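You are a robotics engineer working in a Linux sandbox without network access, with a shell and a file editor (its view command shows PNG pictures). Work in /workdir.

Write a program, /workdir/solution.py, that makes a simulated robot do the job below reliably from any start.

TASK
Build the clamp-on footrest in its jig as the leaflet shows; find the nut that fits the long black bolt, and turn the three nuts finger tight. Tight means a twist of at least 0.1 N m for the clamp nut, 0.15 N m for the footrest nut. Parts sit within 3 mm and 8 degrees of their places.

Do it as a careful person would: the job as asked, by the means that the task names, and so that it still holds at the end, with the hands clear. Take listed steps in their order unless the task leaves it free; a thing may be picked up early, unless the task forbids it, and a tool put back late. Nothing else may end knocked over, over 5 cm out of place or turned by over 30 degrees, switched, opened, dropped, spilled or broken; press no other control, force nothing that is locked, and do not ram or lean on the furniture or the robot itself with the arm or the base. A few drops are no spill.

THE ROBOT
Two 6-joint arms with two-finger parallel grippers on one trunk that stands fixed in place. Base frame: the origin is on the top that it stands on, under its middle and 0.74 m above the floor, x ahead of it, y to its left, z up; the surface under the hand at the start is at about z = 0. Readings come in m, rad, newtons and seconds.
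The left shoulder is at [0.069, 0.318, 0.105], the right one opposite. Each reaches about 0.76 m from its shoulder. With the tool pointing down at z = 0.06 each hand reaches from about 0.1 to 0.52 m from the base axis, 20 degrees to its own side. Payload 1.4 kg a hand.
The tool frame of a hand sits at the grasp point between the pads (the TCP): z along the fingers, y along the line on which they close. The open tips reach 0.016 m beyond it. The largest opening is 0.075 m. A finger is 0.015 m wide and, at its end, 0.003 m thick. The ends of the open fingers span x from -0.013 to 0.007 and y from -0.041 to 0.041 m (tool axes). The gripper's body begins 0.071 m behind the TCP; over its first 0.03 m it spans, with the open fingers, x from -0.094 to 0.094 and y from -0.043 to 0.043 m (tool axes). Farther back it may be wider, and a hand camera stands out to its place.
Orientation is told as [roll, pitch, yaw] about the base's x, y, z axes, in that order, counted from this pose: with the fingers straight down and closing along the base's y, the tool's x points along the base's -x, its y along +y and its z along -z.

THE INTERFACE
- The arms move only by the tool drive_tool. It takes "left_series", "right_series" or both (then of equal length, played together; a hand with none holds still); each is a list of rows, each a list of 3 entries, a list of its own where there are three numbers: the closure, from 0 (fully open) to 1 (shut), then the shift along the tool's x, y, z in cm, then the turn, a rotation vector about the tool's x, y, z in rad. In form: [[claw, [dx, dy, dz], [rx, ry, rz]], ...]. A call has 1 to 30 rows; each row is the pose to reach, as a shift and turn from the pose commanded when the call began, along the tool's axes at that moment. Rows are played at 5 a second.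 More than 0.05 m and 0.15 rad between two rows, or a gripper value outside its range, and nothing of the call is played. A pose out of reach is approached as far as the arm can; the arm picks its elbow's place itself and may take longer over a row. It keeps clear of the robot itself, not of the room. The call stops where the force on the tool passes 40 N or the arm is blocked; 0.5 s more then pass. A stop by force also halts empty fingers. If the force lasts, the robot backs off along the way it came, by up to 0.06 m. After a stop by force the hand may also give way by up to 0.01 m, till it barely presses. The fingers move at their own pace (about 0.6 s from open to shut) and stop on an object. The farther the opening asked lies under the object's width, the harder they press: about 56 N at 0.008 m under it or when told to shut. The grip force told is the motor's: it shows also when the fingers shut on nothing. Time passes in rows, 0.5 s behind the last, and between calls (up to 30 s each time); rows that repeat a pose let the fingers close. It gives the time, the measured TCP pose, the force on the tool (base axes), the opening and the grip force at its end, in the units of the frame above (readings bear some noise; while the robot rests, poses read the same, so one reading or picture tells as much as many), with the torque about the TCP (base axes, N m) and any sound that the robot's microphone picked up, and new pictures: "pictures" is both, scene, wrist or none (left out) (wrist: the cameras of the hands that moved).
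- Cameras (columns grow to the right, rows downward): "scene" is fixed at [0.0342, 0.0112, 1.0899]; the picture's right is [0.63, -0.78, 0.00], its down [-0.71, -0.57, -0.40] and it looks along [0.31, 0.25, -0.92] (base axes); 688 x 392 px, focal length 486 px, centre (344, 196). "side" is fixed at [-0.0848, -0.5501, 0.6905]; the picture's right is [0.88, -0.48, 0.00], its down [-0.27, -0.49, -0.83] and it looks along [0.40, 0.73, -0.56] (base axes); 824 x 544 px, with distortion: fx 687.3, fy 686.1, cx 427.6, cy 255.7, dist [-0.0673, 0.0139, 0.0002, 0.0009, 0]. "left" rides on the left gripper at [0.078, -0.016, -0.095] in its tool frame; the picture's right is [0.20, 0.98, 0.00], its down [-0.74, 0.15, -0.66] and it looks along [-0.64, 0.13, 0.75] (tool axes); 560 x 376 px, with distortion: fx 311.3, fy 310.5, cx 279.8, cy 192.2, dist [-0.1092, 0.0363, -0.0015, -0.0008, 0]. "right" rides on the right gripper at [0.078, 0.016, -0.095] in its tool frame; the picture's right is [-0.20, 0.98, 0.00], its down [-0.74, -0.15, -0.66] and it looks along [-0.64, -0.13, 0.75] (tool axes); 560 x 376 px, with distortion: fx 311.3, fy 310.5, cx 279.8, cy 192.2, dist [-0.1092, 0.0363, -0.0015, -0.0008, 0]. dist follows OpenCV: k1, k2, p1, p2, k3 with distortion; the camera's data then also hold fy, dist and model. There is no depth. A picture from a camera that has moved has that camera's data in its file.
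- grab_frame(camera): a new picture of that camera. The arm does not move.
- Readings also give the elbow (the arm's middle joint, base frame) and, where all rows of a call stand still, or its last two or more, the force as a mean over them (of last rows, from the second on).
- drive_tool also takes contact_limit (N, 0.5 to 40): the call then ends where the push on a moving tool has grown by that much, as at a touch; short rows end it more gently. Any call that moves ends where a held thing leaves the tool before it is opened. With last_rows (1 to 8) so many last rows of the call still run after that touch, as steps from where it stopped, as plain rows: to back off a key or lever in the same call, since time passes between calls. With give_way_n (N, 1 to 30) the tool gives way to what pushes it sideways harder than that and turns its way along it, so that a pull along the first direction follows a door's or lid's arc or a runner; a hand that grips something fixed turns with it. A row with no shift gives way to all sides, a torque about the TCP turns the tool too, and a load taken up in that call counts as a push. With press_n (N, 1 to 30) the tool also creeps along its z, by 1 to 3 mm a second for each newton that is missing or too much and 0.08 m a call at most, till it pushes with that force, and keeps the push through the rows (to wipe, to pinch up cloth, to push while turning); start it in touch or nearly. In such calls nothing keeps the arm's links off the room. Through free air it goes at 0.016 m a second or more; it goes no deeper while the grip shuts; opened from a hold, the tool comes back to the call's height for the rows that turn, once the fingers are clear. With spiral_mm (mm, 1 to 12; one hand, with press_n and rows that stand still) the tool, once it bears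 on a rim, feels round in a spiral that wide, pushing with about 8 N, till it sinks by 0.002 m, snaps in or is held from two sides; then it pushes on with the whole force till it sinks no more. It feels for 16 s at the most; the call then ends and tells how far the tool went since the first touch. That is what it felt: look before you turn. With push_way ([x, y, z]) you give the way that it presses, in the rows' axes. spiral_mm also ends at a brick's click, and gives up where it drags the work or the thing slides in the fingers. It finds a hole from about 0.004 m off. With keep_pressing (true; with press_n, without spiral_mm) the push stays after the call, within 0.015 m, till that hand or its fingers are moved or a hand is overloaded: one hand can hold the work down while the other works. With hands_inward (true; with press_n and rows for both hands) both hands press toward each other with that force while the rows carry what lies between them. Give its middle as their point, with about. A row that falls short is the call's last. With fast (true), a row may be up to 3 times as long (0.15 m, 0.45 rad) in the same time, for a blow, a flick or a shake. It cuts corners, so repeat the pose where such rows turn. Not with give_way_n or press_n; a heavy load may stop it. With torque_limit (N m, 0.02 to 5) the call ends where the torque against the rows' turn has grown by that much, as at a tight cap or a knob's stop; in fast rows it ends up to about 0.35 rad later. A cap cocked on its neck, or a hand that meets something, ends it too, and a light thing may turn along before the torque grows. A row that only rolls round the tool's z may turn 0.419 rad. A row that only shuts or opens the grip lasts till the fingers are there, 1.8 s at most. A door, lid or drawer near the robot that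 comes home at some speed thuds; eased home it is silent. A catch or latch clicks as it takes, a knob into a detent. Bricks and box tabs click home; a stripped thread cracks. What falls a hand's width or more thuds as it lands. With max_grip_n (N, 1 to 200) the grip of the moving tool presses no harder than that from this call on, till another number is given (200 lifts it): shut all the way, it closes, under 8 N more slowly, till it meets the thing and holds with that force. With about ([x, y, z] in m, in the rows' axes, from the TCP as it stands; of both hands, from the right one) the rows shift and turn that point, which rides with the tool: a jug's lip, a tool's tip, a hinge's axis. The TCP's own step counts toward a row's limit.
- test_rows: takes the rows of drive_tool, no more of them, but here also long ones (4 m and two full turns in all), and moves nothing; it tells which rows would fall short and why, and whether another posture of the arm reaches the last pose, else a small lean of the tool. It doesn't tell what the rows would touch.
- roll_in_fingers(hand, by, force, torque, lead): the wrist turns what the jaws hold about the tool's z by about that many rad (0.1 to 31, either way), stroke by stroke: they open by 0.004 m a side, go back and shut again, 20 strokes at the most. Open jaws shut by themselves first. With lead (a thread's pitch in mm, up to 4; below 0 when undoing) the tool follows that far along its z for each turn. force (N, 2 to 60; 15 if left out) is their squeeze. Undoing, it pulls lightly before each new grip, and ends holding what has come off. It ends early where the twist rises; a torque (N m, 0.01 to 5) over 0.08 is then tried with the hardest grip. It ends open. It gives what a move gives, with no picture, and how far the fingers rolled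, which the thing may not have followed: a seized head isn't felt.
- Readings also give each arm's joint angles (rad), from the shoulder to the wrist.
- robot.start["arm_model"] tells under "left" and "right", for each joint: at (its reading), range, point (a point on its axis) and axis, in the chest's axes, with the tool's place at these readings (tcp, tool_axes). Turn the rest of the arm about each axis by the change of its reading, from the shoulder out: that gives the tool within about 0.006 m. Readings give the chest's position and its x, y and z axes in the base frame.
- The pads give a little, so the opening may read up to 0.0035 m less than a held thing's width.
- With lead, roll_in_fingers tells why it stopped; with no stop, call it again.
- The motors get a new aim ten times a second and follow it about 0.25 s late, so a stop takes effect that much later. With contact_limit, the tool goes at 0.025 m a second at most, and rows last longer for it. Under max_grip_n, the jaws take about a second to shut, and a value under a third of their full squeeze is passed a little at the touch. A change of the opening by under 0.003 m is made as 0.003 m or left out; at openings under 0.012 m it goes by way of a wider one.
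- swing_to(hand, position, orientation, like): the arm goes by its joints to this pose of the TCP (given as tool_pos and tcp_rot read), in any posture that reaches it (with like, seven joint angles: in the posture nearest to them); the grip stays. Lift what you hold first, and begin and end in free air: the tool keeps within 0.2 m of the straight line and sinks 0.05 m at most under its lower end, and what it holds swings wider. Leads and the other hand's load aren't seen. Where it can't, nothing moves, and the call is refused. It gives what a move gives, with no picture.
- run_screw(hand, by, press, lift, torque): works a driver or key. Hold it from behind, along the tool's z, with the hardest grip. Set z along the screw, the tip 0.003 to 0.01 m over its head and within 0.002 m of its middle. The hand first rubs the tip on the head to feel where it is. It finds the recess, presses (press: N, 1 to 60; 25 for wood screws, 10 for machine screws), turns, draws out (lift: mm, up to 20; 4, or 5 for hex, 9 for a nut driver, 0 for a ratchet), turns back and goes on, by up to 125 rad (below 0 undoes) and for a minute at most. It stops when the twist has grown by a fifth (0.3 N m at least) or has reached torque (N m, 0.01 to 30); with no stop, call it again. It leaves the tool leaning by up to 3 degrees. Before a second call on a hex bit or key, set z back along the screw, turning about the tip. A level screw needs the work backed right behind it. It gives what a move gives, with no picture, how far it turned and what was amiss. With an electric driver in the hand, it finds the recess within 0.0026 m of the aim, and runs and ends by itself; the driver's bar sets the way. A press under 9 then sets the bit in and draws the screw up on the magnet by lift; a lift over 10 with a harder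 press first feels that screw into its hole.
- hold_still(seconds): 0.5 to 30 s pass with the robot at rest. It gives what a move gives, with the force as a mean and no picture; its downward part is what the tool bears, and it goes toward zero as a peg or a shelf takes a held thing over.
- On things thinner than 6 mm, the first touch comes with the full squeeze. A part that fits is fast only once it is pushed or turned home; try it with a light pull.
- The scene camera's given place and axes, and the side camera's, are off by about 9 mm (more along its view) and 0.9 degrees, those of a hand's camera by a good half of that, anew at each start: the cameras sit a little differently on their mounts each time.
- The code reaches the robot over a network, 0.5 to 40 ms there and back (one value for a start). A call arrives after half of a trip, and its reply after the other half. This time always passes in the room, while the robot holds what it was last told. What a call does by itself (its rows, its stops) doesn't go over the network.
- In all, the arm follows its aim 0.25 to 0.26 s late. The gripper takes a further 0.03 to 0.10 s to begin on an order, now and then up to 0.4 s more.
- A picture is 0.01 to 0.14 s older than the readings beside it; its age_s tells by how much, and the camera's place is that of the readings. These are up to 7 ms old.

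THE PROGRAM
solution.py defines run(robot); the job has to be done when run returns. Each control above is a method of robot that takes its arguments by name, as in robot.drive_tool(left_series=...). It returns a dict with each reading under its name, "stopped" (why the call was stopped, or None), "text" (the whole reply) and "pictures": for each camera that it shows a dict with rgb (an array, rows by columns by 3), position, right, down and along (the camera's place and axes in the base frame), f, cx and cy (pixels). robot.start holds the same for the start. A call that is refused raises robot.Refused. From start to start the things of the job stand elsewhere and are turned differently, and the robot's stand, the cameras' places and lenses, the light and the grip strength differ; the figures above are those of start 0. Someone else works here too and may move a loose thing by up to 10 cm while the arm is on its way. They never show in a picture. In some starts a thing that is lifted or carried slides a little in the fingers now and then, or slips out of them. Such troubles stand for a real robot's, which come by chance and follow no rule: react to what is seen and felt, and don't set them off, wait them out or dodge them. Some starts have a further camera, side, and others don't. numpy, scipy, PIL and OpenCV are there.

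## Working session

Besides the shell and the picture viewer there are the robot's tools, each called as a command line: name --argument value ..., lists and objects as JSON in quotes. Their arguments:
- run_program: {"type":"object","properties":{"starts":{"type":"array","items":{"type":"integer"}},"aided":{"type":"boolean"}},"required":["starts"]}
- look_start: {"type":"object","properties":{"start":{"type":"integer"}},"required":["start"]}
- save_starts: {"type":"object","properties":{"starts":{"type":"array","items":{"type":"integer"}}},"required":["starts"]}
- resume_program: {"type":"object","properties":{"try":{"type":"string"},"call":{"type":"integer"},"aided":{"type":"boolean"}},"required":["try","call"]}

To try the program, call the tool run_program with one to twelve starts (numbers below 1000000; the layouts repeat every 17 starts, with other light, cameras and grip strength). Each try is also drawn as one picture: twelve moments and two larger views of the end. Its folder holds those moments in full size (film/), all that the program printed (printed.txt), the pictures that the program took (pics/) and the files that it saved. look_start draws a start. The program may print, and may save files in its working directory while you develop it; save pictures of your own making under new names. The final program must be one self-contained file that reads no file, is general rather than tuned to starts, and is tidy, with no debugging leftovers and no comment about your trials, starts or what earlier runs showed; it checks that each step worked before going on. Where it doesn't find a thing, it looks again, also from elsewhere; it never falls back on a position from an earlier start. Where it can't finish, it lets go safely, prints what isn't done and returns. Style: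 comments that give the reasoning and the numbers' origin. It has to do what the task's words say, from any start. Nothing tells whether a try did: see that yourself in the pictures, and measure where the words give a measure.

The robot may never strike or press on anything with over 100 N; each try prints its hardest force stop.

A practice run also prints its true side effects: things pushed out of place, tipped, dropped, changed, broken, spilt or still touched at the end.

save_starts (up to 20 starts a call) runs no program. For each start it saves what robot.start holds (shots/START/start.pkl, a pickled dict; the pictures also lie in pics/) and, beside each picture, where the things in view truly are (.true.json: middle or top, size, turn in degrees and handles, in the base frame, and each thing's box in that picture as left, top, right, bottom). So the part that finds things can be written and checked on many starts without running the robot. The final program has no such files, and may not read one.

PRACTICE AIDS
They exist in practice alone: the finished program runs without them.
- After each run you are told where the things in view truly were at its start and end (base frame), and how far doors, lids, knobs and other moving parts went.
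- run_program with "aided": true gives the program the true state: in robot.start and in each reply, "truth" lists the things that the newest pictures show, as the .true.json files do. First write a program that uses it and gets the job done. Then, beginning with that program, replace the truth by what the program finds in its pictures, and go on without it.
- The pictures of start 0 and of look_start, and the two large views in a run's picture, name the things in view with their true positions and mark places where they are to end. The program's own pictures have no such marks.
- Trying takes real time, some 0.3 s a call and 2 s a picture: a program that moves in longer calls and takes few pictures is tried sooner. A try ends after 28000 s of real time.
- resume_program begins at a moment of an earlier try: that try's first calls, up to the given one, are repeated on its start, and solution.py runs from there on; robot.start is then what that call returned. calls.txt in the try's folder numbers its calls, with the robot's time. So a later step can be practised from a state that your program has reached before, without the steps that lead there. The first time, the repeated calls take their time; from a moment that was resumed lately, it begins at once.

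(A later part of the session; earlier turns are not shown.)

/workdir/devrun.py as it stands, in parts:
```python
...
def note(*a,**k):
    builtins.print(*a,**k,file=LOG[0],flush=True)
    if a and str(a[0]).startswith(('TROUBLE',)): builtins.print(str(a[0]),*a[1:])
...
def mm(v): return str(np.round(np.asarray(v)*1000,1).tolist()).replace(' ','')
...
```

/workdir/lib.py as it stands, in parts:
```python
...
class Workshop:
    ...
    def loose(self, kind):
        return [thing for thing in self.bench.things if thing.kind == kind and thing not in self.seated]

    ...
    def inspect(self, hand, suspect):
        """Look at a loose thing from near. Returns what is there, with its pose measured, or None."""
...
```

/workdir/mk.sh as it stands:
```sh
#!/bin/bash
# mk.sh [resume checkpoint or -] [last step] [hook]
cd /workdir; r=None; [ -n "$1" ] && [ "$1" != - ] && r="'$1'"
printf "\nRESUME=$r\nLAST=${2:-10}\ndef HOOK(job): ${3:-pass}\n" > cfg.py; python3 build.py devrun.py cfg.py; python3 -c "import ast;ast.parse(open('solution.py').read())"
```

```bash
cd /workdir && sed -n 1,193p src/j_work.py
```

```text
# ---------------------------------------------------------------------------------- handling parts

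# Things of much the same size and colour are told apart by comparing how well each would fit.
RIVALS = {kind: group for group in (("washer", *SILVER_NUTS), ("clamp nut", "puck")) for kind in group}
PARKED = np.array([-0.8, -0.3, 1.75, 1.2, PI / 2, 0])       # folded up, and turned to its own side


class Workshop:
    """The two hands, what they know of the table, and how they find, take and put down parts."""

    def __init__(self, robot):
        self.robot = robot
        self.hands = [Hand(robot, side) for side in ("left", "right")]
        self.hand, self.helper = self.hands     # one builds; the other watches, and hands over what is out of reach
        self.hand.other, self.helper.other = self.helper, self.hand
        self.bench = Bench(self.hands)
        self.jig = None
        self.seated = []        # the parts in the jig
        self.spurned = []       # poses of the tool at which a grasp has failed
        self.failed = []        # and the kinds and places of the things that were to be grasped
        self.last_seen = {}     # for each kind, where to begin looking if it is gone
        self.dropped = {}       # and where one has fallen
        self.ghosts = []        # things that were thought to be there, but did not show from near
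        self.home = None        # the pose from which the held part was taken, if it may go back there
        self.lying = None       # and how it rested there
        self.used = []          # where it has been put down before, to no avail
        self.chart = None       # the table as it was at first

    def park(self, hand):
        self.bench.travel(hand, PARKED, opening=OPEN)

    def jig_places(self):
        """Where the jig may be: as the scene camera shows it, then with the arm out of its way, then as the hand does."""
        for _ in range(2):
            yield from jig_guesses([View(self.robot.grab_frame(camera="scene")["pictures"]["scene"])])
            self.park(self.hand)
        sweep = grid(np.arange(-1.5, 1.3, 0.45), [-0.2], [1.45], [1.3], [PI / 2], (-1, 1))
        yield from jig_guesses(views_from(self.bench, self.hand, sweep))

    def find_jig(self):
        """Find the jig and calibrate the building hand on it. Returns the views of it."""
        for guess in self.jig_places():
            try:
                views = jig_views(self.bench, self.hand, guess, 14)
                self.jig = Thing("jig", calibrate(self.hand, views, guess, False), JIG)
                return views
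            except Trouble as trouble:
                print("Looking elsewhere for the jig:", trouble)
        raise Trouble("no jig is to be seen")

    def look_over_table(self):
        """Find the jig, the leaflets and the parts."""
        bench, hand = self.bench, self.hand
        self.park(self.helper)
        views = self.find_jig()
        bench.things, centre = [self.jig], self.jig.T[:3, 3]
        views += survey(bench, hand, hand.arm.base, 0.15, views)
        for blot in Chart(bench, views, hand.arm.base, 0.17).peaks("bolt", resting("bolt"), [0], 1, self.known()):
            blot.rests = laid_out("bolt")
            bench.things += [blot] * int(blot.score > 0.35)
        note("near bolt", [(mm(t.centre), t.score) for t in bench.things[1:]])
        bench.lean = np.inf
        views += survey(bench, hand, centre, 0.42, views)
        chart = Chart(bench, views, centre, 0.45)
        bench.leaflets = find_leaflets(chart, self.jig) or bench.leaflets
        bench.things += find(chart, [*GRIPS, "clamp nut", "oversize nut", "undersize nut"], self.known())
        chart.views, chart.shares = [], chart.shares[:1].copy()
        self.chart = chart

    def calibrate_helper(self):
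        self.park(self.hand)
        calibrate(self.helper, jig_views(self.bench, self.helper, self.jig.T, 10), self.jig.T, True)
        self.park(self.helper)

    def known(self):
        return self.bench.fixed + self.bench.leaflets + self.bench.things

    def loose(self, kind):
        return [thing for thing in self.bench.things if thing.kind == kind and thing not in self.seated]

    def near(self, point, radius=0.1):
        return [thing for thing in self.bench.things if norm((thing.centre - point)[:2]) < radius + thing.shape.radius]

    def close_views(self, hand, point, count):
        return views_from(self.bench, hand, self.bench.postures_to_see(hand, point, count))

    def suspects(self, kind):
        """What may be a loose thing of this kind: the known ones, then what shows round where it was, wider and wider."""
        hand, bench = self.hand, self.bench
        rivals = [thing for other in RIVALS.get(kind, ()) for thing in self.loose(other) if thing.rests and not thing.sure]
        yield from dict.fromkeys(sorted(self.loose(kind), key=self.failures) + rivals)
        jig, views = self.jig.T[:3, 3], []
        seen, fell = self.last_seen.get(kind, jig), self.dropped.get(kind)
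        rounds = [(seen, 0.14), (seen, 0.28)] if fell is None else [(fell, 0.14), (fell, 0.28), (seen, 0.14)]
        for k, (centre, radius) in enumerate(rounds + [(jig, 0.5)]):
            centre = centre * (1, 1, 0)
            found = self.search_fall(kind, centre, views) if fell is not None and k == 0 else []
            views += self.close_views(hand, centre, 0 if found else 2)
            views += survey(bench, hand, centre, radius, views)
            # What has only been seen from afar may have been mistaken, and be what is sought.
            known = [thing for thing in self.known() if thing.sure or thing.rests is None or radius < 0.2]
            found += candidates(Chart(bench, views, centre, radius + 0.04), kind, known, True)
            for thing in found:
                thing.score -= 0.3 * sum(ghost.kind == kind and overlap(ghost, thing) for ghost in self.ghosts)
                thing.score -= 0.15 if thing.perched else 0.25 * self.foreign(thing)     # a free pose fits more easily
            found = sorted(found, key=lambda thing: -thing.score)[:3]
            note("seek", kind, radius, len(views), [(mm(t.centre), round(float(t.score), 2), "P" * t.perched) for t in found])
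            yield from (thing for thing in found if thing.score > 0.35)

    def search_fall(self, kind, place, views):
        """The likeliest thing of this kind that has been caught by something near a place, in a list. Adds to the views."""
        close = self.close_views(self.hand, place + (0, 0, 0.03), 6)
        views.extend(close)
        if len(close) < 3:
            return []
        _, cameras = measure(close, [], [], [self.jig, *self.seated], (6, 4, 3, 2))
        for view, T in zip(close, cameras):
            view.T = T
        return sorted(perched(self.bench, close, kind, place, self.near(place, 0.15)), key=lambda thing: -thing.score)[:1]

    def foreign(self, thing):
        """Whether a thing that seems to have fallen over lies where something like it lay from the start."""
        return tilt_of(thing.T) > 1 and not self.chart.lacks(thing)

    def failures(self, thing):
        """How many grasps have failed at a thing."""
        return sum(kind == thing.kind and norm(at - thing.centre) < 0.008 for kind, at in self.failed)

    def seek(self, kind):
        """A loose thing of this kind, seen from near. After two failed grasps at a doubtful one, a better one is sought."""
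        doubtful = None
        for suspect in self.suspects(kind):
            if suspect.kind == kind and suspect in self.bench.things:
                self.last_seen[kind] = suspect.centre
            thing = self.inspect(self.hand, suspect)
            if thing and thing.kind == kind and not (doubtful and thing.score < 0.9 * doubtful.score):
                if self.failures(thing) != 2 or (thing.score > 0.9 * FITS[kind] and "nut" not in kind):
                    return thing
                doubtful = doubtful or thing
        if doubtful not in self.bench.things:
            raise Trouble(f"no {kind} is to be seen")
        return doubtful

    def inspect(self, hand, suspect):
        """Look at a loose thing from near. Returns what is there, with its pose measured, or None."""
        bench = self.bench
        views = self.close_views(hand, suspect.centre, 5 if suspect.perched else 3)
        if not views:
            views = survey(bench, hand, suspect.centre, 0.04, [])
        if suspect in bench.things:
            bench.things.remove(suspect)
        others = [other for other in self.near(suspect.centre) if other.rests is None or not overlap(other, suspect)]

        def trial(kind):
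            if suspect.perched:
                return refine_freely(Thing(kind, suspect.T @ pose(suspect.shape.centre - SHAPES[kind].centre)), views, others)
            rests = laid_out(kind) + fallen(kind) * int(tilt_of(suspect.rest) > 1)
            return refine(kind, suspect.place, suspect.rests if kind == suspect.kind else rests, views, others)

        trials = [trial(kind) for kind in RIVALS.get(suspect.kind, [suspect.kind])]
        thing = max(trials, key=lambda thing: thing.score)
        note("inspect", suspect.kind, len(views), np.round([t.score for t in trials], 2), thing.kind, mm(thing.T[:3, 3]), tilt_of(thing.T).round(2), "P" * thing.perched, "F" * int(self.foreign(thing)))
        least = 0.8 if thing.perched or self.foreign(thing) else 2 / 3 if tilt_of(thing.T) < 1 else 0.55
        if thing.score < least * FITS[thing.kind]:
            self.ghosts.append(suspect)
            return None
        anchors = [self.jig, *self.seated] * thing.perched
        (thing.T,), _ = measure(views, [thing], [freedom(thing)], anchors, pivots=[pose(thing.centre)])
        for other in anchors[1:]:       # it may be between the U-bolt's legs or on them, or on the long bolt
            if other.shape.distance(apply(inv(other.T) @ thing.T, thing.shape.points), 0.01).min() < 3 * MM:
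                top = BOLT_TOP if other.kind == "bolt" and threaded(thing, other) else LEG_TOP
                thing.lift = max(thing.lift, (top + 8) * MM - apply(thing.T, thing.shape.corners)[:, 2].min())
        if LOOKS[thing.kind][1] == PI / 3 and abs(thing.T[2, 2]) > 0.99:      # a hexagon's turn shows only faintly
            thing.T = max(thing.T @ about("z", np.arange(-PI / 6, PI / 6, PI / 48)),
                          key=lambda T: agreement(Thing(thing.kind, T), views, others))
        thing.sure = True
        bench.things = [thing] + [other for other in bench.things
                                  if other.rests is None or not overlap(other, thing, 3 * MM if other.sure else 1 * MM)]
        if thing.kind in BLOCKS and not self.loose(BLOCKS[thing.kind]):
            bench.things += filter(None, [find_block(thing, yaw_of(self.jig.T) + PI / 2, views, others)])
            note(" block", [(round(b.score, 2), mm((inv(self.jig.T) @ b.T)[:2, 3])) for b in self.loose(BLOCKS[thing.kind])])
        return thing

    @staticmethod
    def holds(thing):
        """The ways to take hold of a thing, the better first: the poses that it may be taken to have, and grips."""
        if tilt_of(thing.T) < 1:
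            yield thing.T @ twins(thing.kind), grips(thing.kind)
        if thing.perched or not 0.2 < tilt_of(thing.T) < 1:     # between level fingers, a flat thing that leans would flip up
            yield thing.T[None], rough_grips(thing)
```

```bash
cd /workdir && cat src/h_find.py
```

```text
# ---------------------------------------------------------------------------------- finding parts

DARK, GREY, RED, BRASS, PAPER, BARE = range(6)
SILVER_NUTS = ("footrest nut", "oversize nut", "undersize nut")
# For each kind: its colour, and the turn about its z after which it looks the same (0: any).
LOOKS = {"bolt": (DARK, PI / 3), "U-bolt": (GREY, PI), "tube": (RED, PI), "saddle": (GREY, PI),
         "bracket": (DARK, 2 * PI), "rubber": (DARK, 0), "washer": (GREY, 0), "clamp nut": (BRASS, PI / 3),
         "puck": (BRASS, 0), "leaflet": (PAPER, 2 * PI), **{kind: (GREY, PI / 3) for kind in SILVER_NUTS}}
# How well each kind's edges usually fit from near. What fits less than two thirds as well is something else.
FITS = {"bolt": 0.7, "U-bolt": 0.53, "tube": 0.8, "saddle": 0.72, "bracket": 0.72, "rubber": 0.8, "washer": 0.83,
        "clamp nut": 0.46, "puck": 0.5, **{kind: 0.62 for kind in SILVER_NUTS}}
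BLOCKS = {"bracket": "rest", "washer": "puck"}


def resting(kind, turn=np.eye(4), lift=0):
    """The pose of a part, so turned, with its middle over the origin and its lowest point at this height."""
    x, y, _ = turn[:3, :3] @ SHAPES[kind].centre
    return pose((-x, -y, lift - apply(turn, SHAPES[kind].corners)[:, 2].min())) @ turn


def lying_of(thing):
    """The resting pose with a thing's present tilt."""
    return resting(thing.kind, pose(turn=turn_of(inv(thing.place) @ thing.T)))


def laid_out(kind):
    """The ways in which a part may be laid out: level, and some of them on a block or half off it."""
    turns = {"bracket": [about("x", s * a) for s in (-1, 1) for a in (0.35, 0.48, 0.6)] + [*about("y", (-0.1, 0.1))],
             "washer": [about("z", yaw) @ about("x", a) for yaw in np.arange(0, 2 * PI, PI / 4) for a in (0.35, 0.55)]}
    level = [resting(kind, lift=0.003 * (kind == "U-bolt"))]        # that one stands in a holder
    return level + [resting(kind, lift=0.01)] * (kind in BLOCKS) + [resting(kind, turn) for turn in turns.get(kind, [])]


def fallen(kind):
    """The ways in which a part may lie after a fall, with its length along x: on its side, and upside down."""
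    if "nut" in kind:       # on its flange's rim and the top of a flat
        side = resting(kind, about("y", PI / 2 + 0.27) @ about("z", PI / 6))
        return [*(about("z", np.arange(0, 2 * PI, PI / 6)) @ side), resting(kind, about("y", PI))]
    side = {"bolt": about("y", PI / 2 + 0.035) @ about("z", PI / 6), "U-bolt": about("y", PI / 2) @ about("z", PI / 2),
            "rubber": about("y", PI / 2), "saddle": about("x", PI / 2), "bracket": about("x", PI / 2)}.get(kind)
    upturned = [resting(kind, about("x", PI))] * (kind == "saddle")
    return [] if side is None else [*(about("z", (0, PI)) @ resting(kind, side)), *upturned]


def righted(kind, lying):
    """The resting poses in which a part that has fallen over may be put down, to get it upright.

    Near the table the gripper can lean by 0.7 rad either way. That is enough for a squat part, which falls
    the rest of the way by itself, and is turned twice if it is upside down. The bracket only has to topple.
    """
    if kind == "U-bolt" and tilt_of(lying) > 1:     # it cannot stand on the bare table, and goes to its seat from lying flat
        return [resting(kind, about("y", PI / 2) @ about("z", np.copysign(PI / 2, lying[2, 1])))]
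    turn = {"saddle": 1.3, "clamp nut": 1.3, "footrest nut": 1.3, "bracket": 0.6}.get(kind)
    if not turn or tilt_of(lying) < 1:
        return [resting(kind)]
    axis = np.cross(lying[:3, 2], (0, 0, 1))
    axis = unit(axis) if norm(axis) > 0.3 else lying[:3, 0 if kind == "saddle" else 1]
    return [resting(kind, pose(turn=turn * axis) @ pose(turn=turn_of(lying)))]


def ramp(value, none, full):
    return np.clip((value - none) / (full - none), 0, 1)


def tones(rgb):
    """Logarithms of brightness, of red over blue and of red over green: light only adds to them."""
    log = np.log(cv2.GaussianBlur(rgb, (0, 0), 0.8).astype(np.float32) + 4)
    return np.dstack([log.mean(2), log[..., 0] - log[..., 2], log[..., 0] - log[..., 1]])


def table_tone(views, jig):
    """The tones of the mat round the jig, in this camera and this light."""
    around = apply(jig, np.vstack([ring(r, 0, n=40) for r in (105, 125)]) * MM)
    pixels = [view.project(around) for view in views]
    return np.median(np.vstack([view.read(tones(view.rgb), at[view.shows(at)]) for view, at in zip(views, pixels)]), 0)


def colours(view):
    """How much each pixel looks like each colour, from 0 to 1.

    Against the table, red over blue is -0.4 on grey, black and white things, -0.95 on the jig and
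    +0.15 on brass; brightness is -0.4 to -1.4 on black, -0.3 to 0.4 on steel and 0.6 on paper;
    red over green is +1 on the tube. Brass differs so little that it is told by its contrasts.
    """
    light, warm, red = np.moveaxis(tones(view.rgb) - view.hand.table.astype(np.float32), 2, 0)
    table = (abs(warm) < 0.12) & ~view.blind
    light = light - (np.median(light[table]) if table.mean() > 0.05 else 0)
    neutral = ramp(warm, -0.1, -0.25) * ramp(warm, -0.8, -0.6)
    black = np.maximum(ramp(light, -0.15, -0.45) * ramp(warm, -0.03, -0.18), ramp(light, -0.6, -0.9))
    busy = np.sqrt(cv2.GaussianBlur((light - cv2.GaussianBlur(light, (0, 0), 3)) ** 2, (0, 0), 1.5))
    return np.dstack([black * ramp(warm, -0.8, -0.6), neutral * ramp(light, -0.8, -0.45), ramp(red, 0.3, 0.55),
                      ramp(busy, 0.03, 0.1) * ramp(warm, -0.15, 0) * ramp(red, 0.15, 0.06),
                      neutral * ramp(light, 0, 0.3),
                      ramp(abs(warm), 0.2, 0.12) * ramp(busy, 0.035, 0.02)]).astype(np.float32)


class Chart:
    """The colours of the space over the table, at a few heights, averaged over some views.

    A point inside a thing has the thing's colour from every side, and a point beside it has not.
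    """
    STEP = 2.5 * MM
    LEVELS = np.array([2, 6, 12, 24, 45, 65, 95]) * MM

    def __init__(self, bench, views, centre, half):
        self.views = views
        n = 4 * int(half / self.STEP / 2)
        self.corner = centre[:2] - (n - 1) / 2 * self.STEP
        coarse = (np.arange(n // 4) * 4 + 1.5) * self.STEP
        points = grid(self.LEVELS, self.corner[0] + coarse, self.corner[1] + coarse)[:, [1, 2, 0]]
        total = np.zeros((len(self.LEVELS), n, n, 7), np.float32)
        for view in views:
            robot = bench.robot_in(view)
            image = np.dstack([colours(view) * ~robot[..., None], np.where(robot, 0.15, 1)])
            image = (image * ~view.blind[..., None]).astype(np.float32)
            local = apply(inv(view.T), points).reshape(len(self.LEVELS), n // 4, n // 4, 3)
            for level, at in zip(total, local):
                pixels = cv2.resize(view.pixels(at).astype(np.float32), (n, n))
                weight = cv2.resize(((at[..., 2] > 0.03) / (0.04 + (at ** 2).sum(2))).astype(np.float32), (n, n))
                for part in (slice(0, 4), slice(4, 7)):
                    level[..., part] += cv2.remap(np.ascontiguousarray(image[..., part]), pixels, None,
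                                                  cv2.INTER_LINEAR) * weight[..., None]
        self.shares = total[..., :6] / (total[..., 6:] + 0.5)

    def place(self, cells):
        return (self.corner + np.multiply(cells, self.STEP)) @ np.eye(2, 3)

    def lacks(self, thing):
        """Whether the table under a thing shows bare, rather than in the thing's colour."""
        cells = (apply(thing.T, thing.shape.points)[:, :2] - self.corner).T / self.STEP
        bare, own = (ndimage.map_coordinates(self.shares[0, ..., colour], cells, order=0).mean()
                     for colour in (BARE, LOOKS[thing.kind][0]))
        return bare > own

    def bare(self):
        """Points of the table, 2 cm apart, with nothing within 3 cm."""
        clear = ndimage.minimum_filter(ndimage.uniform_filter(self.shares[0, ..., BARE], 5), 21, mode="constant") > 0.5
        return self.place(np.argwhere(clear[::8, ::8]) * 8)

    def peaks(self, kind, rest, yaws, count, known=()):
        """Poses (the rest pose, turned and shifted) at which the kind's colour fills its shape and no more.

        They lie where bare table is near, and outside of the known things.
        """
        shape, colour = SHAPES[kind], LOOKS[kind][0]
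        margin = 0.02 if kind == "leaflet" else 0.007
        reach = int((norm(apply(rest, shape.corners)[:, :2], axis=1).max() + margin) / self.STEP) + 1
        steps = np.arange(-reach, reach + 1) * self.STEP
        points = grid(self.LEVELS, steps, steps)[:, [1, 2, 0]]
        distance = shape.distance(apply(inv(rest), points), 2 * margin).reshape(-1, len(steps), len(steps))
        inside = distance < 0.5 * MM
        beside = (distance > 0.35 * margin) & (distance < margin)
        if kind == "leaflet":       # only its front counts; behind it is the wall
            front = (points[:, 0] < 0.05).reshape(distance.shape) & (self.LEVELS < 0.03)[:, None, None]
            inside, beside = inside & front, beside & front
        beside &= inside.any((1, 2), keepdims=True)
        kernels = (inside / inside.sum() - beside / beside.sum()).astype(np.float32)
        scores = []
        for yaw in yaws:
            turn = cv2.getRotationMatrix2D((reach, reach), np.degrees(yaw), 1)
            scores.append(sum(cv2.filter2D(np.ascontiguousarray(level[..., colour]), -1,
                                           cv2.warpAffine(kernel, turn, kernel.shape), borderType=cv2.BORDER_CONSTANT)
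                              for level, kernel in zip(self.shares, kernels) if kernel.any()))
        score, turn = np.max(scores, 0), np.argmax(scores, 0)
        score *= ndimage.uniform_filter(self.shares[0, ..., BARE], 33) > 0.12
        cells = np.argwhere((score == ndimage.maximum_filter(score, 61 if kind == "leaflet" else 9)) & (score > 0.1))
        found = []
        for cell in sorted(map(tuple, cells), key=lambda cell: -score[cell]):
            thing = Thing(kind, pose(self.place(cell)) @ about("z", yaws[turn[cell]]) @ rest)
            thing.rest, thing.score = rest, score[cell]
            foot = thing.centre[None] * (1, 1, 0) + (0, 0, 0.003)
            if all(other.shape.distance(apply(inv(other.T), foot), 0.01) > 0.002 for other in known):
                found.append(thing)
            if len(found) == count:
                break
        return found

    def best_views(self, thing, count):
        """The nearest views that show most of the thing."""
        def merit(view):
            local = apply(inv(view.T) @ thing.T, thing.shape.points[::5])
            share = (view.shows(view.pixels(local)) & (local[:, 2] > 0.03)).mean()
            return (share > 0.6) * share ** 2 / norm(local.mean(0))
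        return sorted(filter(merit, self.views), key=merit)[::-1][:count]


def freedom(thing):
    """The doubt in a loose thing's pose. Only one that leans on something may have any height and tilt."""
    aslant = thing.perched or 0.05 < tilt_of(thing.rest) < 1
    return np.array([2 * MM, 2 * MM, 2 * MM * aslant, 0.1 * aslant, 0.1 * aslant, 0.1])


def agreement(thing, views, others):
    """A thing's score. The views disagree by as much as the nuts differ in size, so each gets its own shift."""
    scores = [scan(thing, [view], square(3 * MM, 0.5 * MM), others=others)[1] for view in views]
    shown = [score for score in scores if score > -1]
    return sum(shown) / max(len(shown), min(len(views), 2), 1)


def refine(kind, place, rests, views, others=()):
    """The thing of this kind that fits best near a place, lying in one of these ways."""
    trials, span = [], 6 * MM + 0.09 * SHAPES[kind].radius
    for rest in rests:
        period = LOOKS[kind][1] if abs(rest[2, 2]) > 0.99 else 0 if SHAPES[kind].radius < 0.02 else PI
        yaws = np.arange(0, PI / 3, PI / 12) if 0 < period < 2 else np.arange(-0.1, 0.11, 0.05) if period else [0]
        thing = Thing(kind, place @ rest)
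        turns = inv(rest) @ about("z", np.r_[yaws, np.add(yaws, PI)] if kind == "bracket" else yaws) @ rest
        thing.T, thing.score = scan(thing, views, square(span, 1 * MM), turns, others)
        thing.rests, thing.rest = rests, rest
        trials.append(thing)
    trials = sorted(trials, key=lambda thing: -thing.score)[:3]
    for thing in trials:
        if thing.score > 0.12:
            thing.T = locate(thing, views, freedom(thing), (3, 3, 2, 2), others)
        thing.score = agreement(thing, views, others)
    return max(trials, key=lambda thing: thing.score - 0.03 * (tilt_of(thing.rest) > 0.05))


def candidates(chart, kind, known, may_have_fallen=False):
    """The things of this kind that the chart and its pictures suggest."""
    groups = [laid_out(kind)]
    if may_have_fallen and "nut" in kind:       # these make the same blot however they lie
        groups[0] += fallen(kind)
    elif may_have_fallen and fallen(kind):
        groups = [groups[0] + fallen(kind)[2:], fallen(kind)[:2]]
    found = []
    for rests in groups:
        yaws = [0] if LOOKS[kind][1] < 2 and tilt_of(rests[0]) < 1 else np.arange(0, PI, PI / 16)
        for blot in chart.peaks(kind, rests[0], yaws, 10, known):
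            views = chart.best_views(blot, 4)
            found.append(refine(kind, blot.place, rests, views))
            found[-1].score = (found[-1].score + 0.5 * blot.score) * min(len(views) / 3, 1)
    return found


def cloud(bench, views, colour, centre, known, step=3 * MM):
    """How much the space over a place has a colour from all sides, apart from the known things.

    Returns a function of points, and the near and low points that have more of it than the space round
    them: high up, the floor beyond the table lends its colour to the air.
    """
    steps = np.arange(-44, 45) * step
    cells = grid(centre[0] + steps, centre[1] + steps, np.arange(step / 2, 0.17, step))
    tells, has = [], []
    for view in views:
        alike = [view.silhouette(thing.shape, inv(view.T) @ thing.T) for thing in known
                 if thing.kind in LOOKS and LOOKS[thing.kind][0] == colour]
        pixels = view.project(cells)
        tells.append(view.shows(pixels) & ~view.read(ndimage.binary_dilation(np.any([bench.robot_in(view), *alike], 0)), pixels))
        has.append(view.read(colours(view)[..., colour], pixels))
    tells, has = np.array(tells), np.array(has)
    busy = np.flatnonzero((tells * has).sum(0) > 1.2)
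    for thing, (told, view) in itertools.product(known, zip(tells, views)):
        back = inv(thing.T)
        told[busy] &= ~thing.shape.hides(apply(back, view.T[None, :3, 3])[0], apply(back, cells[busy]), 0)
    volume = ((tells * has).sum(0) / (tells.sum(0) + 1)).reshape(len(steps), len(steps), -1)

    def share_at(points):
        return ndimage.map_coordinates(volume, np.moveaxis(points - cells[0], -1, 0) / step, order=1)

    contrast = (volume - ndimage.uniform_filter(volume, 15, mode="nearest")).ravel()
    contrast *= (cells[:, 2] < 0.09) & (norm((cells - centre)[:, :2], axis=1) < 0.08)
    return share_at, cells[contrast >= 0.6 * np.sort(contrast)[-20]]


def perched(bench, views, kind, centre, known):
    """Things of this kind round a place that lie anyhow: on the jig, or leaning on something.

    Poses are drawn at random, bettered till the kind's colour fills them and no more, and then fitted to the edges.
    """
    shape, random = SHAPES[kind], np.random.default_rng(0)
    share_at, seeds = cloud(bench, views, LOOKS[kind][0], centre, known)
    points = random.uniform(shape.corners.min(0) - 7 * MM, shape.corners.max(0) + 7 * MM, (5000, 3))
    distance = shape.distance(points, 0.02)
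    inside, beside = points[distance < 0][:80], points[abs(distance - 5 * MM) < 2 * MM][:80]

    def filled(poses):
        return share_at(apply(poses, inside)).mean(-1) - 0.7 * share_at(apply(poses, beside)).mean(-1)

    poses = (pose(random.choice(seeds, 20000), Rotation.from_quat(random.normal(size=(20000, 4))).as_rotvec())
             @ pose(-random.choice(inside, 20000)))
    poses = poses[np.argsort(-filled(poses))[:60]]
    for spread in np.geomspace(8, 1, 12) * MM:
        nudges = random.normal(size=(60, 6)) * spread / np.repeat((1, 0.02), 3) * random.uniform(size=(60, 6)) ** 2
        trials = moved(poses[:, None] @ pose(shape.centre), nudges * (np.arange(60) > 0)[:, None]) @ pose(-shape.centre)
        poses = trials[np.arange(len(poses)), filled(trials).argmax(1)]
    found, tried = [], []
    for T in poses[np.argsort(-filled(poses))]:
        apart = [abs(shape.distance(apply(inv(other) @ T, shape.points[::9]), 0.02)).max() for other in tried]
        if len(tried) < 12 and min(apart, default=1) > 4 * MM:
            tried.append(T)
            found.append(refine_freely(Thing(kind, T), views, known))
            found[-1].score += 0.5 * filled(found[-1].T)
    return found


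def refine_freely(thing, views, others):
    """The thing that fits best near this one, in any pose; of the poses that look the same, the most upright."""
    kind, middle = thing.kind, pose(thing.shape.centre)
    rolls = np.arange(0, 2 * PI, PI / 90 if kind == "tube" else PI if kind in ("bracket", "rubber", "washer") else 7)

    def upright(T):
        return max(T @ middle @ about("x", rolls) @ inv(middle), key=lambda T: T[2, 2])

    thing = Thing(kind, upright(thing.T))
    turns = [np.eye(4)]
    if "nut" in kind:       # its colour tells nothing of how it lies
        turns += [middle @ pose(turn=turn_of(inv(thing.T) @ rest)) @ inv(middle) for rest in laid_out(kind) + fallen(kind)]
    thing.T, _ = scan(thing, views, square(4 * MM, 1 * MM, np.arange(-4, 5) * MM), turns, others, 1 * MM * (len(turns) == 1))
    thing.T = upright(locate(thing, views, [2 * MM] * 3 + [0.2] * 3, (8, 6, 5, 4, 3, 3, 2, 2), others))
    x, y, _ = thing.T[:3, 0 if kind in ("tube", "saddle", "bracket") or abs(thing.T[2, 2]) > 0.7 else 2]      # its length
    thing.rest = inv(pose(thing.centre * (1, 1, 0)) @ about("z", np.arctan2(y, x))) @ thing.T
    thing.rests, thing.perched, thing.score = [thing.rest], True, agreement(thing, views, others)
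    return thing


def find(chart, kinds, known):
    """The likeliest thing of each of these kinds, as far as there is one. Each place goes to what fits it best.

    Real things score about 0.6 or more; what scores less is mostly a shadow, or a part of something else.
    """
    found, wanted = [], list(kinds)
    for thing in sorted((thing for kind in sorted(set(kinds)) for thing in candidates(chart, kind, known)),
                        key=lambda thing: -thing.score):
        if thing.kind in wanted and thing.score > 0.5 and not any(overlap(thing, other) for other in found):
            wanted.remove(thing.kind)
            found.append(thing)
    return found


def find_leaflets(chart, jig):
    """The leaflet behind the jig, the wall behind that, and the other work places' leaflets, which are assumed."""
    found = chart.peaks("leaflet", np.eye(4), np.arange(-0.24, 0.25, 0.03), 3)
    for leaflet in found:       # by its colour it seems a centimetre or two too near; its edges tell better
        leaflet.T, leaflet.score = scan(leaflet, chart.views, square(24 * MM, 2 * MM) + (0.01, 0, 0),
                                        about("z", np.arange(-0.1, 0.11, 0.01)), [jig])
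    for best in sorted(found, key=lambda leaflet: -leaflet.score)[:1]:
        if best.score > 0.4:
            own = Thing("leaflet", best.T @ pose((-5 * MM, 0, 0)))
            wall = Thing("wall", pose((apply(best.T, own.shape.corners)[:, 0].max(), 0, 0)), WALL)
            # The work places are about 0.6 m apart, with their leaflets' feet 0.16 m behind the line of the jigs.
            return [own, wall] + [Thing("leaflet", jig.T @ pose((0.15, -y, 0))) for y in (0.56, 0.98)]
    return []


def find_block(thing, yaw, views, others):
    """The block that a thing lies on, leans on or lies beside, which stands square to the jig; or None."""
    shape, best, flat = SHAPES[BLOCKS[thing.kind]], None, thing.T[2, 3] < 2 * MM
    for shift in square(thing.shape.radius + shape.radius + 10 * MM, 10 * MM):
        block = Thing(BLOCKS[thing.kind], pose(thing.centre * (1, 1, 0) + shift) @ about("z", yaw))
        if overlap(block, thing, (-18 if flat else -8) * MM) and not (flat and overlap(block, thing, 2.5 * MM)):
            block.T, block.score = scan(block, views, square(5 * MM, 1 * MM), others=[thing, *others])
            if block.score > (best.score if best else 0.35 if flat else 0.25):
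                best = best if any(overlap(block, other) for other in others) else block
    return best


def threaded(thing, rod):
    """Whether an upright rod passes through a thing."""
    axis = apply(inv(thing.T) @ rod.T, np.outer(np.arange(0, 0.11, 1 * MM), (0, 0, 1)))
    return thing.shape.distance(axis, 0.01).min() < 0


def overlap(a, b, depth=1 * MM):
    return any(p.shape.distance(apply(inv(p.T) @ q.T, q.shape.points[::7]), 0.02).min() < -depth
               for p, q in ((a, b), (b, a))) or norm((a.centre - b.centre)[:2]) < 0.008
```

```bash
cd /workdir && cat devrun.py; cat rp.py; cut -c1-110 runs/049_start205/calls.txt | awk 'NR>560 && NR<760' | awk '{printf "%s | ", substr($0,1,60); if (NR%3==0) print ""}' | head -70
```

```text
import sys,time,pickle,os,traceback,builtins; sys.path.insert(0,'/workdir')
import dev
LOG=[]; SAID=[]
def note(*a,**k):
    builtins.print(*a,**k,file=LOG[0],flush=True)
    if a and str(a[0]).startswith(('TROUBLE',)): builtins.print(str(a[0]),*a[1:])
def print(*a):
    builtins.print(*a,file=LOG[0],flush=True); t=' '.join(map(str,a))[:90]
    if t not in SAID[-1:] and 'test drop' not in t: builtins.print(t)
    SAID.append(t)
def mm(v): return str(np.round(np.asarray(v)*1000,1).tolist()).replace(' ','')
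def run(robot):
    LOG[:]=[open('notes.txt','w')]
    robot=dev.Log(robot); np.set_printoptions(suppress=True,linewidth=200)
    try:
        if robot.start['time']>1:
            ck=dev.which(robot.start,RESUME); print('resumed',ck); job=dev.restore(ck,robot,globals()); first=int(ck.split('/s')[1]); dev.upgrade(job,first)
        else:
            job=Job(robot); job.set_up(); first=0; note('checkpoint 0 call',dev.save(job,robot,'s0'))
        HOOK(job)
        for i in range(first,LAST):
            job.do(job.steps[i]); note('checkpoint',i+1,'call',dev.save(job,robot,'s%d'%(i+1)))
        print('DONE')
    except Trouble as t: print('FAILED',[s.kind for s in job.steps if not s.done][0],t)
    except Exception: builtins.print(traceback.format_exc()[-330:]); return
    job.withdraw()

def DROPS(job,groups=((0,3,6,9),(1,4,7),(2,5,8)),fs=(0,.5,.85,1)):
    """practice only: opens the fingers on the way to the jig, to try the recovery"""
    import re
    rng=np.random.default_rng(int(abs(job.robot.start['left_tool_pos'][0])*1e4)+int(abs(job.robot.start['right_tool_pos'][1])*1e4))
    todo={i:rng.choice(fs) for i in groups[rng.integers(len(groups))]}
    order=leaflet_steps(); h=job.hand; now=[None]
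    install=Job.install; follow=Hand.follow; fetch=Workshop.fetch
    Job.tighten=lambda s,steps: None
    def fetch2(s,kind,ways):
        r=fetch(s,kind,ways); now[0]=s._i; return r
    def install2(s,step):
        s._i=next(i for i,o in enumerate(order) if o.kind==step.kind and np.allclose(o.seat,step.seat)); now[0]=None
        return install(s,step)
    def follow2(s,path,*a,**k):
        if s.held and now[0] in todo and len(np.atleast_2d(path))>3:
            f=todo.pop(now[0]); path=np.atleast_2d(path); follow(s,path[:max(1,int(f*len(path)))],*a,**k)
            s.grip(s.width+.008); s.grip(0); print('DROP',s.held.kind,f,mm((s.tool@s.held.T)[:3,3]),'jig',mm((inv(job.jig.T)@s.tool@s.held.T)[:2,3]))
            raise Stopped('test drop')
        return follow(s,path,*a,**k)
    Job.install=install2; Hand.follow=follow2; Workshop.fetch=fetch2

def CARRY(job,i,spots):
    """practice only: carries a part to these spots in turn"""
    step=job.steps[i]; normal=Workshop.put_downs
    for spot in spots:
        def put(s,hand,kind,seat,lying,drops=None):
            yield pose((*spot,0))@about('z',np.arange(0,2*PI,PI/12))@resting(kind),resting(kind)
        def go():
            thing=job.seek(step.kind); Workshop.put_downs=put
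            try: print('carry',spot,job.bring(job.hand,thing,job.jig.T@step.seat))
            finally: Workshop.put_downs=normal
        job.attempt(go,lambda: job.recover(step))

def REAR(job,spot=(-0.07,0.114)):
    """practice only: lays the U-bolt flat behind the arm"""
    global righted
    job.do(job.steps[0]); job.steps[0]=job.steps[0]
    step=job.steps[1]; bare,r=Chart.bare,righted
    Chart.bare=lambda s: np.array([[*spot,0.]]); righted=lambda kind,lying: [resting(kind,about("y",PI/2)@about("z",s*PI/2)) for s in (1,-1)]
    try: print('carry',job.bring(job.hand,job.seek('U-bolt'),job.jig.T@step.seat))
    finally: Chart.bare,righted=bare,r
# offline replay of the sights
from offl import *
import re,os
N={'clamp u-bolt':'U-bolt','long black footrest bolt':'bolt','crash bar tube':'tube','clamp saddle':'saddle','footrest bracket':'bracket','footrest rubber':'rubber','footrest washer':'washer','clamp nut':'clamp nut','footrest nut':'footrest nut'}
class Rob:
    def __init__(s): s.pics={}; s.n=0; s.notes=[]
    def grab_frame(s,camera): return s.pics[camera]
    def note(s,tag,**k): s.notes.append(k)
lib.note=lambda *a,**k: None
lib.mm=lambda v: str(np.round(np.asarray(v)*1000,1).tolist()).replace(' ','')
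def load_job(run):
    ck=run[5:]+'/s0'
    if not os.path.exists(run+'/s0.ck'): ck=re.search(r'resumed (\S+)',open(run+'/printed.txt').read())[1]
    R=Rob(); job=dev.restore(ck,R,vars(lib)); job.hand.other,job.helper.other=job.helper,job.hand
    return job,R
def stream(run):
    """yields (name,k,r,job,R) with both hands read"""
    job,R=load_job(run); f=open(run+'/log.pkl','rb')
    while True:
        try: n,k,r=pickle.load(f)
        except EOFError: return
        if 'left_joint angles' in r:
            for h in job.hands: h.read(r)
        if n=='grab_frame': R.pics[k['camera']]=r; R.last=r
        yield n,k,r,job,R
def true_of(run,job,r,kind,near):
    J=truth(int(run.split('start')[1]))[1]; G=job.jig.T@inv(pose(J))
    tr=[(apply(G,np.array([t['centre']]))[0],t) for t in r.get('truth',[]) if N.get(t['name'])==kind]
    return min(tr,key=lambda p:norm(p[0]-near)) if tr else (np.full(3,np.nan),{'tilt':-1})
def replay(run,kinds=None):
    """runs Job.sight anew on each logged sight; yields (kind,first,old pose,new note,truth)"""
    first=True
    for n,k,r,job,R in stream(run):
        if n=='note:over': first=True
        if n=='note:sight2' and (not kinds or k['part'][0] in kinds):
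            kind=k['part'][0]; h=job.hand
            if first:
                h.held=Thing(kind,k['before']); h.held_width=h.width; h.error=job.helper.error=np.eye(4)
                if kind=='rubber': h.held.shape=rubber_shape(h.width/MM,range(9,64,9))
            th=[Thing(a,T) for a,T in k['things'] if a!='jig']; job.seated=th
            job.sight(th[-1] if k['onto'] else None,k.get('touching',False)); new=R.notes[-1]
            yield kind,first,k,new,true_of(run,job,R.last,kind,Thing(kind,k['part'][1]).centre),job,R
            first=False
if __name__=='__main__':
    for run in sorted(glob.glob('runs/'+sys.argv[1]+'*')):
        line=''; E=[]
        for kind,first,k,new,(c,t),job,R in replay(run,sys.argv[2:]):
            if first: print(line[:200]) if line else 0; line=run[-2:]+' %-5s'%kind[:5]
            T=new['part'][1]; e=(Thing(kind,T).centre-c)*1000; E.append([*e,np.degrees(tilt_of(T))-t['tilt']])
            line+=' %.0f,%.0f,%.0f/%.0f'%(*(np.round(e)+0.),round(E[-1][3])+0.)
        print(line[:200]); print('mean',np.nanmean(E,0),'std',np.nanstd(E,0))
def draw2(k,R,rad=.06,size=300,off=(0,0,0)):
    out=[]; part=Thing(*k['part']); oth=[Thing(a,T,JIG if a=='jig' else None) for a,T in k['things']]
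    for side,C in zip(('left','right'),k['cameras']):
        out.append(draw_sight(dict(k,camera=C,view=C),R.pics[side],rad,size,part.centre-part.T[:3,3]+off))
    return out
561 1270.1 s grab_frame | 562 1277.3 s drive_tool | 563 1277.4 s grab_frame | 
564 1282.1 s drive_tool | 565 1282.1 s grab_frame | 566 1287.6 s drive_tool | 
567 1287.6 s grab_frame | 568 1291.0 s drive_tool | 569 1291.0 s grab_frame | 
570 1295.7 s drive_tool | 571 1295.7 s grab_frame | 572 1300.9 s drive_tool | 
573 1300.9 s grab_frame | 574 1307.5 s drive_tool | 575 1308.4 s drive_tool | 
576 1308.4 s grab_frame | 577 1315.5 s drive_tool | 578 1315.5 s grab_frame | 
579 1319.1 s drive_tool | 580 1319.1 s grab_frame | 581 1322.2 s drive_tool | 
582 1322.2 s grab_frame | 583 1325.6 s drive_tool | 584 1325.6 s grab_frame | 
585 1329.0 s drive_tool | 586 1329.0 s grab_frame | 587 1333.7 s drive_tool | 
588 1333.7 s grab_frame | 589 1339.2 s drive_tool | 590 1339.2 s grab_frame | 
591 1343.2 s drive_tool | 592 1343.2 s grab_frame | 593 1346.4 s drive_tool | 
594 1346.4 s grab_frame | 595 1350.3 s drive_tool | 596 1350.3 s grab_frame | 
597 1357.0 s drive_tool | 598 1360.9 s drive_tool | 599 1360.9 s grab_frame | 
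600 1370.5 s drive_tool | 601 1372.4 s drive_tool | 602 1372.4 s grab_frame | 
603 1378.4 s drive_tool | 604 1378.4 s grab_frame | 605 1381.9 s drive_tool | 
606 1381.9 s grab_frame | 607 1388.9 s drive_tool | 608 1390.2 s drive_tool | 
609 1390.2 s grab_frame | 610 1394.6 s drive_tool | 611 1394.6 s grab_frame | 
612 1401.2 s drive_tool | 613 1402.3 s drive_tool | 614 1402.3 s grab_frame | 
615 1408.6 s drive_tool | 616 1408.6 s grab_frame | 617 1413.2 s drive_tool | 
618 1413.2 s grab_frame | 619 1419.0 s drive_tool | 620 1419.0 s grab_frame | 
621 1424.2 s drive_tool | 622 1424.2 s grab_frame | 623 1427.8 s drive_tool | 
624 1427.8 s grab_frame | 625 1431.0 s drive_tool | 626 1431.0 s grab_frame | 
627 1435.6 s drive_tool | 628 1435.6 s grab_frame | 629 1439.9 s drive_tool | 
630 1439.9 s grab_frame | 631 1442.5 s drive_tool | 632 1442.5 s grab_frame | 
633 1449.1 s drive_tool | 634 1454.5 s drive_tool | 635 1454.5 s grab_frame | 
636 1459.8 s drive_tool | 637 1459.8 s grab_frame | 638 1463.8 s drive_tool | 
639 1463.8 s grab_frame | 640 1467.0 s drive_tool | 641 1467.0 s grab_frame | 
642 1473.5 s drive_tool | 643 1476.3 s drive_tool | 644 1476.3 s grab_frame | 
645 1478.6 s drive_tool | 646 1478.6 s grab_frame | 647 1484.7 s drive_tool | 
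648 1486.5 s drive_tool | 649 1488.2 s drive_tool | 650 1492.9 s drive_tool | 
651 1492.9 s grab_frame | 652 1498.5 s drive_tool | 653 1498.5 s grab_frame | 
654 1505.3 s drive_tool | 655 1506.2 s drive_tool | 656 1506.2 s grab_frame | 
657 1513.3 s drive_tool | 658 1513.3 s grab_frame | 659 1518.5 s drive_tool | 
660 1518.5 s grab_frame | 661 1522.2 s drive_tool | 662 1522.2 s grab_frame | 
663 1526.9 s drive_tool | 664 1526.9 s grab_frame | 665 1531.0 s drive_tool | 
666 1531.0 s grab_frame | 667 1537.1 s drive_tool | 668 1537.1 s grab_frame | 
669 1542.5 s drive_tool | 670 1542.5 s grab_frame | 671 1547.2 s drive_tool | 
672 1547.2 s grab_frame | 673 1551.0 s drive_tool | 674 1551.0 s grab_frame | 
675 1554.6 s drive_tool | 676 1554.6 s grab_frame | 677 1561.2 s drive_tool | 
678 1562.7 s drive_tool | 679 1562.7 s grab_frame | 680 1566.4 s drive_tool | 
681 1566.4 s grab_frame | 682 1570.4 s drive_tool | 683 1570.4 s grab_frame | 
684 1577.2 s drive_tool | 685 1580.5 s drive_tool | 686 1580.5 s grab_frame | 
687 1587.1 s drive_tool | 688 1589.8 s drive_tool | 689 1589.8 s grab_frame | 
690 1593.4 s drive_tool | 691 1593.4 s grab_frame | 692 1601.1 s drive_tool | 
693 1601.1 s grab_frame | 694 1607.8 s drive_tool | 695 1608.7 s drive_tool | 
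696 1608.7 s grab_frame | 697 1615.4 s drive_tool | 698 1615.4 s grab_frame | 
699 1622.6 s drive_tool | 700 1623.3 s drive_tool | 701 1623.3 s grab_frame | 
702 1628.3 s drive_tool | 703 1628.3 s grab_frame | 704 1633.5 s drive_tool | 
705 1633.6 s grab_frame | 706 1638.1 s drive_tool | 707 1638.1 s grab_frame | 
708 1641.7 s drive_tool | 709 1641.7 s grab_frame | 710 1646.1 s drive_tool | 
711 1646.1 s grab_frame | 712 1649.4 s drive_tool | 713 1649.4 s grab_frame | 
714 1654.6 s drive_tool | 715 1654.6 s grab_frame | 716 1660.0 s drive_tool | 
717 1660.0 s grab_frame | 718 1664.7 s drive_tool | 719 1664.8 s grab_frame | 
720 1667.9 s drive_tool | 721 1667.9 s grab_frame | 722 1672.1 s drive_tool | 
723 1672.1 s grab_frame | 724 1675.3 s drive_tool | 725 1675.3 s grab_frame | 
726 1679.7 s drive_tool | 727 1679.7 s grab_frame | 728 1686.4 s drive_tool | 
729 1690.7 s drive_tool | 730 1690.7 s grab_frame | 731 1698.8 s drive_tool | 
732 1698.8 s grab_frame | 733 1702.3 s drive_tool | 734 1702.4 s grab_frame | 
735 1706.5 s drive_tool | 736 1706.5 s grab_frame | 737 1708.5 s drive_tool | 
738 1710.3 s drive_tool | 739 1712.0 s drive_tool | 740 1715.7 s drive_tool | 
741 1715.7 s grab_frame | 742 1722.5 s drive_tool | 743 1725.0 s drive_tool | 
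744 1725.0 s grab_frame | 745 1730.6 s drive_tool | 746 1730.6 s grab_frame | 
747 1737.6 s drive_tool | 748 1737.6 s grab_frame | 749 1743.8 s drive_tool | 
750 1743.8 s grab_frame | 751 1750.8 s drive_tool | 752 1752.5 s drive_tool | 
753 1752.6 s grab_frame | 754 1759.2 s drive_tool | 755 1759.9 s drive_tool | 
756 1759.9 s grab_frame | 757 1764.2 s drive_tool | 758 1764.2 s grab_frame | 
759 1768.4 s drive_tool | 
```

```bash
cd /workdir && cat >> devrun.py <<'EOF'

def NUTS(job):
    """practice only: inspects both clamp nuts"""
    note('things',[(t.kind,mm(t.centre),round(float(t.score),2)) for t in job.bench.things])
    for t in job.loose('clamp nut'):
        job.inspect(job.hand,t)
    note('things',[(t.kind,mm(t.centre),round(float(t.score),2),t.sure) for t in job.bench.things])
EOF
./mk.sh - 0 "NUTS(job)" && sed -n 300,564p src/k_job.py | grep -n "def attempt" -A75 | head -130
```

```text
222:    def attempt(self, action, recover):
223-        """Do something, and try again after trouble."""
224-        for tries in range(TRIES):
225-            try:
226-                if tries:
227-                    recover()
228-                return action()
229-            except Trouble as trouble:
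230-                print("Trouble:", trouble)
231-        raise Trouble(f"given up after {TRIES} tries")
232-
233-    def set_up(self):
234-        for action in (self.look_over_table, self.calibrate_helper):
235-            self.attempt(action, self.lift_hands)
236-        # The two bolts are one step of the leaflet. Next to the arm's base, the long one needs all the room there is.
237-        if any(norm(bolt.centre[:2] - self.hand.arm.base) < 0.085 for bolt in self.loose("bolt")):
238-            self.steps[:2] = self.steps[1::-1]
239-
240-    def do(self, step):
241-        self.used = []
242-        self.attempt(lambda: self.advance(step), lambda: self.recover(step))
243-
244-    def withdraw(self):
245-        """End with the hands empty and clear of the work."""
246-        step = next((step for step in self.steps if not step.done), self.steps[-1])
247-        try:
248-            self.attempt(lambda: (self.free_hands(step), self.park(self.hand)), self.lift_hands)
249-        except Trouble:
250-            for hand in self.hands:
251-                if hand.held:
252-                    print(f"The {hand.side} hand keeps hold of the {hand.held.kind}: it cannot be put down safely.")
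253-
254-
255-def run(robot):
256-    job = Job(robot)
257-    try:
258-        job.set_up()
259-        for step in job.steps:
260-            job.do(step)
261-    except Exception as error:      # whatever it is, the hands have to be got clear
262-        print("Stopped:", error)
263-    job.withdraw()
264-    left = [step.kind for step in job.steps if not step.done]
265-    print("Not done: " + ", ".join(left) if left else "The footrest is built, and its three nuts are tight.")
```

run_program --starts '[205]' --aided true

```text
start 205: the program ran to its end; ended at 293 s after 110 calls; force stops 0; side effects: none; picture: runs/050_start205/film.png
truly, at the start (base frame, m): clamp u-bolt middle [0.233, 0.585, 0.033], turned -90.0 degrees; long black footrest bolt middle [0.11, 0.542, 0.053], turned -129.0 degrees; crash bar tube middle [0.45, 0.552, 0.014], turned -168.0 degrees; clamp saddle middle [0.327, 0.663, 0.007], turned -71.0 degrees; footrest bracket middle [0.233, 0.436, 0.013], turned -88.0 degrees; footrest rubber middle [0.407, 0.654, 0.036], turned 130.0 degrees; footrest washer middle [0.456, 0.351, 0.002], turned -81.0 degrees; clamp nut middle [0.355, 0.2, 0.006], turned 100.0 degrees; clamp nut middle [0.186, 0.241, 0.006], turned 103.0 degrees; footrest nut middle [0.151, 0.398, 0.007], turned -30.0 degrees; leaflet middle [0.607, -0.155, 0.133], turned -90.0 degrees; warning bulb middle [0.223, -0.15, 0.016], turned -90.0 degrees; friction plate middle [0.408, -0.535, 0.012], turned -90.0 degrees; warning bulb middle [0.223, -0.108, 0.016], turned -90.0 degrees; warning bulb middle [0.223, -0.066, 0.016], turned -90.0 degrees; large bezel middle [0.343, 0.015, 0.007], turned -90.0 degrees
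truly, at the end (base frame, m): clamp u-bolt middle [0.233, 0.585, 0.033], turned -90.0 degrees; long black footrest bolt middle [0.11, 0.542, 0.053], turned -129.0 degrees; crash bar tube middle [0.45, 0.552, 0.014], turned -168.0 degrees; clamp saddle middle [0.327, 0.663, 0.007], turned -71.0 degrees; footrest bracket middle [0.233, 0.436, 0.013], turned -88.0 degrees; footrest rubber middle [0.407, 0.654, 0.036], turned 130.0 degrees; footrest washer middle [0.456, 0.351, 0.002], turned -81.0 degrees; clamp nut middle [0.355, 0.2, 0.006], turned 100.0 degrees; clamp nut middle [0.186, 0.241, 0.006], turned 103.0 degrees; footrest nut middle [0.151, 0.398, 0.007], turned -30.0 degrees; friction plate middle [0.275, -0.535, 0.012], turned -90.0 degrees; friction plate middle [0.408, -0.535, 0.012], turned -90.0 degrees; lifter plate middle [0.138, -0.646, 0.013], turned -90.0 degrees; oversize nut middle [0.313, 0.305, 0.008], turned -50.0 degrees; undersize nut middle [0.313, 0.245, 0.007], turned -70.0 degrees; friction plate middle [0.141, -0.757, 0.012], turned -90.0 degrees
DONE
```

```bash
cd /workdir; d=$(ls -d runs/*_start205 | tail -1); echo $d; cut -c1-900 $d/notes.txt | tail -20
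```

```text
runs/050_start205
calibrated 14 0.51
near bolt [('[223.6,461.2,52.5]', np.float32(0.36398035))]
calibrated 10 0.58
checkpoint 0 call 94
things [('jig', '[347.7,433.1,27.0]', 0.0), ('bolt', '[223.6,461.2,52.5]', 0.36), ('washer', '[457.2,352.2,1.5]', 1.2), ('rubber', '[406.1,655.7,36.0]', 1.14), ('bracket', '[233.1,435.7,13.0]', 1.11), ('saddle', '[327.0,664.8,7.0]', 1.1), ('tube', '[449.2,552.6,14.0]', 1.1), ('bolt', '[108.5,542.5,52.5]', 1.01), ('undersize nut', '[313.6,245.0,6.5]', 0.95), ('footrest nut', '[149.8,397.4,7.0]', 0.93), ('oversize nut', '[313.2,305.2,7.5]', 0.92), ('U-bolt', '[232.3,586.4,33.5]', 0.81), ('clamp nut', '[354.0,200.5,5.5]', 0.77), ('clamp nut', '[184.7,239.6,5.5]', 0.74)]
inspect clamp nut 3 [0.41 0.49] puck [357.1,196.9,0.0] 0.0  
inspect clamp nut 3 [0.45 0.36] clamp nut [187.0,239.8,-0.0] 0.0  
things [('clamp nut', '[187.0,239.9,5.5]', 0.45, True), ('puck', '[357.2,197.0,5.0]', 0.49, True), ('jig', '[347.7,433.1,27.0]', 0.0, False), ('bolt', '[223.6,461.2,52.5]', 0.36, False), ('washer', '[457.2,352.2,1.5]', 1.2, False), ('rubber', '[406.1,655.7,36.0]', 1.14, False), ('bracket', '[233.1,435.7,13.0]', 1.11, False), ('saddle', '[327.0,664.8,7.0]', 1.1, False), ('tube', '[449.2,552.6,14.0]', 1.1, False), ('bolt', '[108.5,542.5,52.5]', 1.01, False), ('undersize nut', '[313.6,245.0,6.5]', 0.95, False), ('footrest nut', '[149.8,397.4,7.0]', 0.93, False), ('oversize nut', '[313.2,305.2,7.5]', 0.92, False), ('U-bolt', '[232.3,586.4,33.5]', 0.81, False)]
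DONE
```

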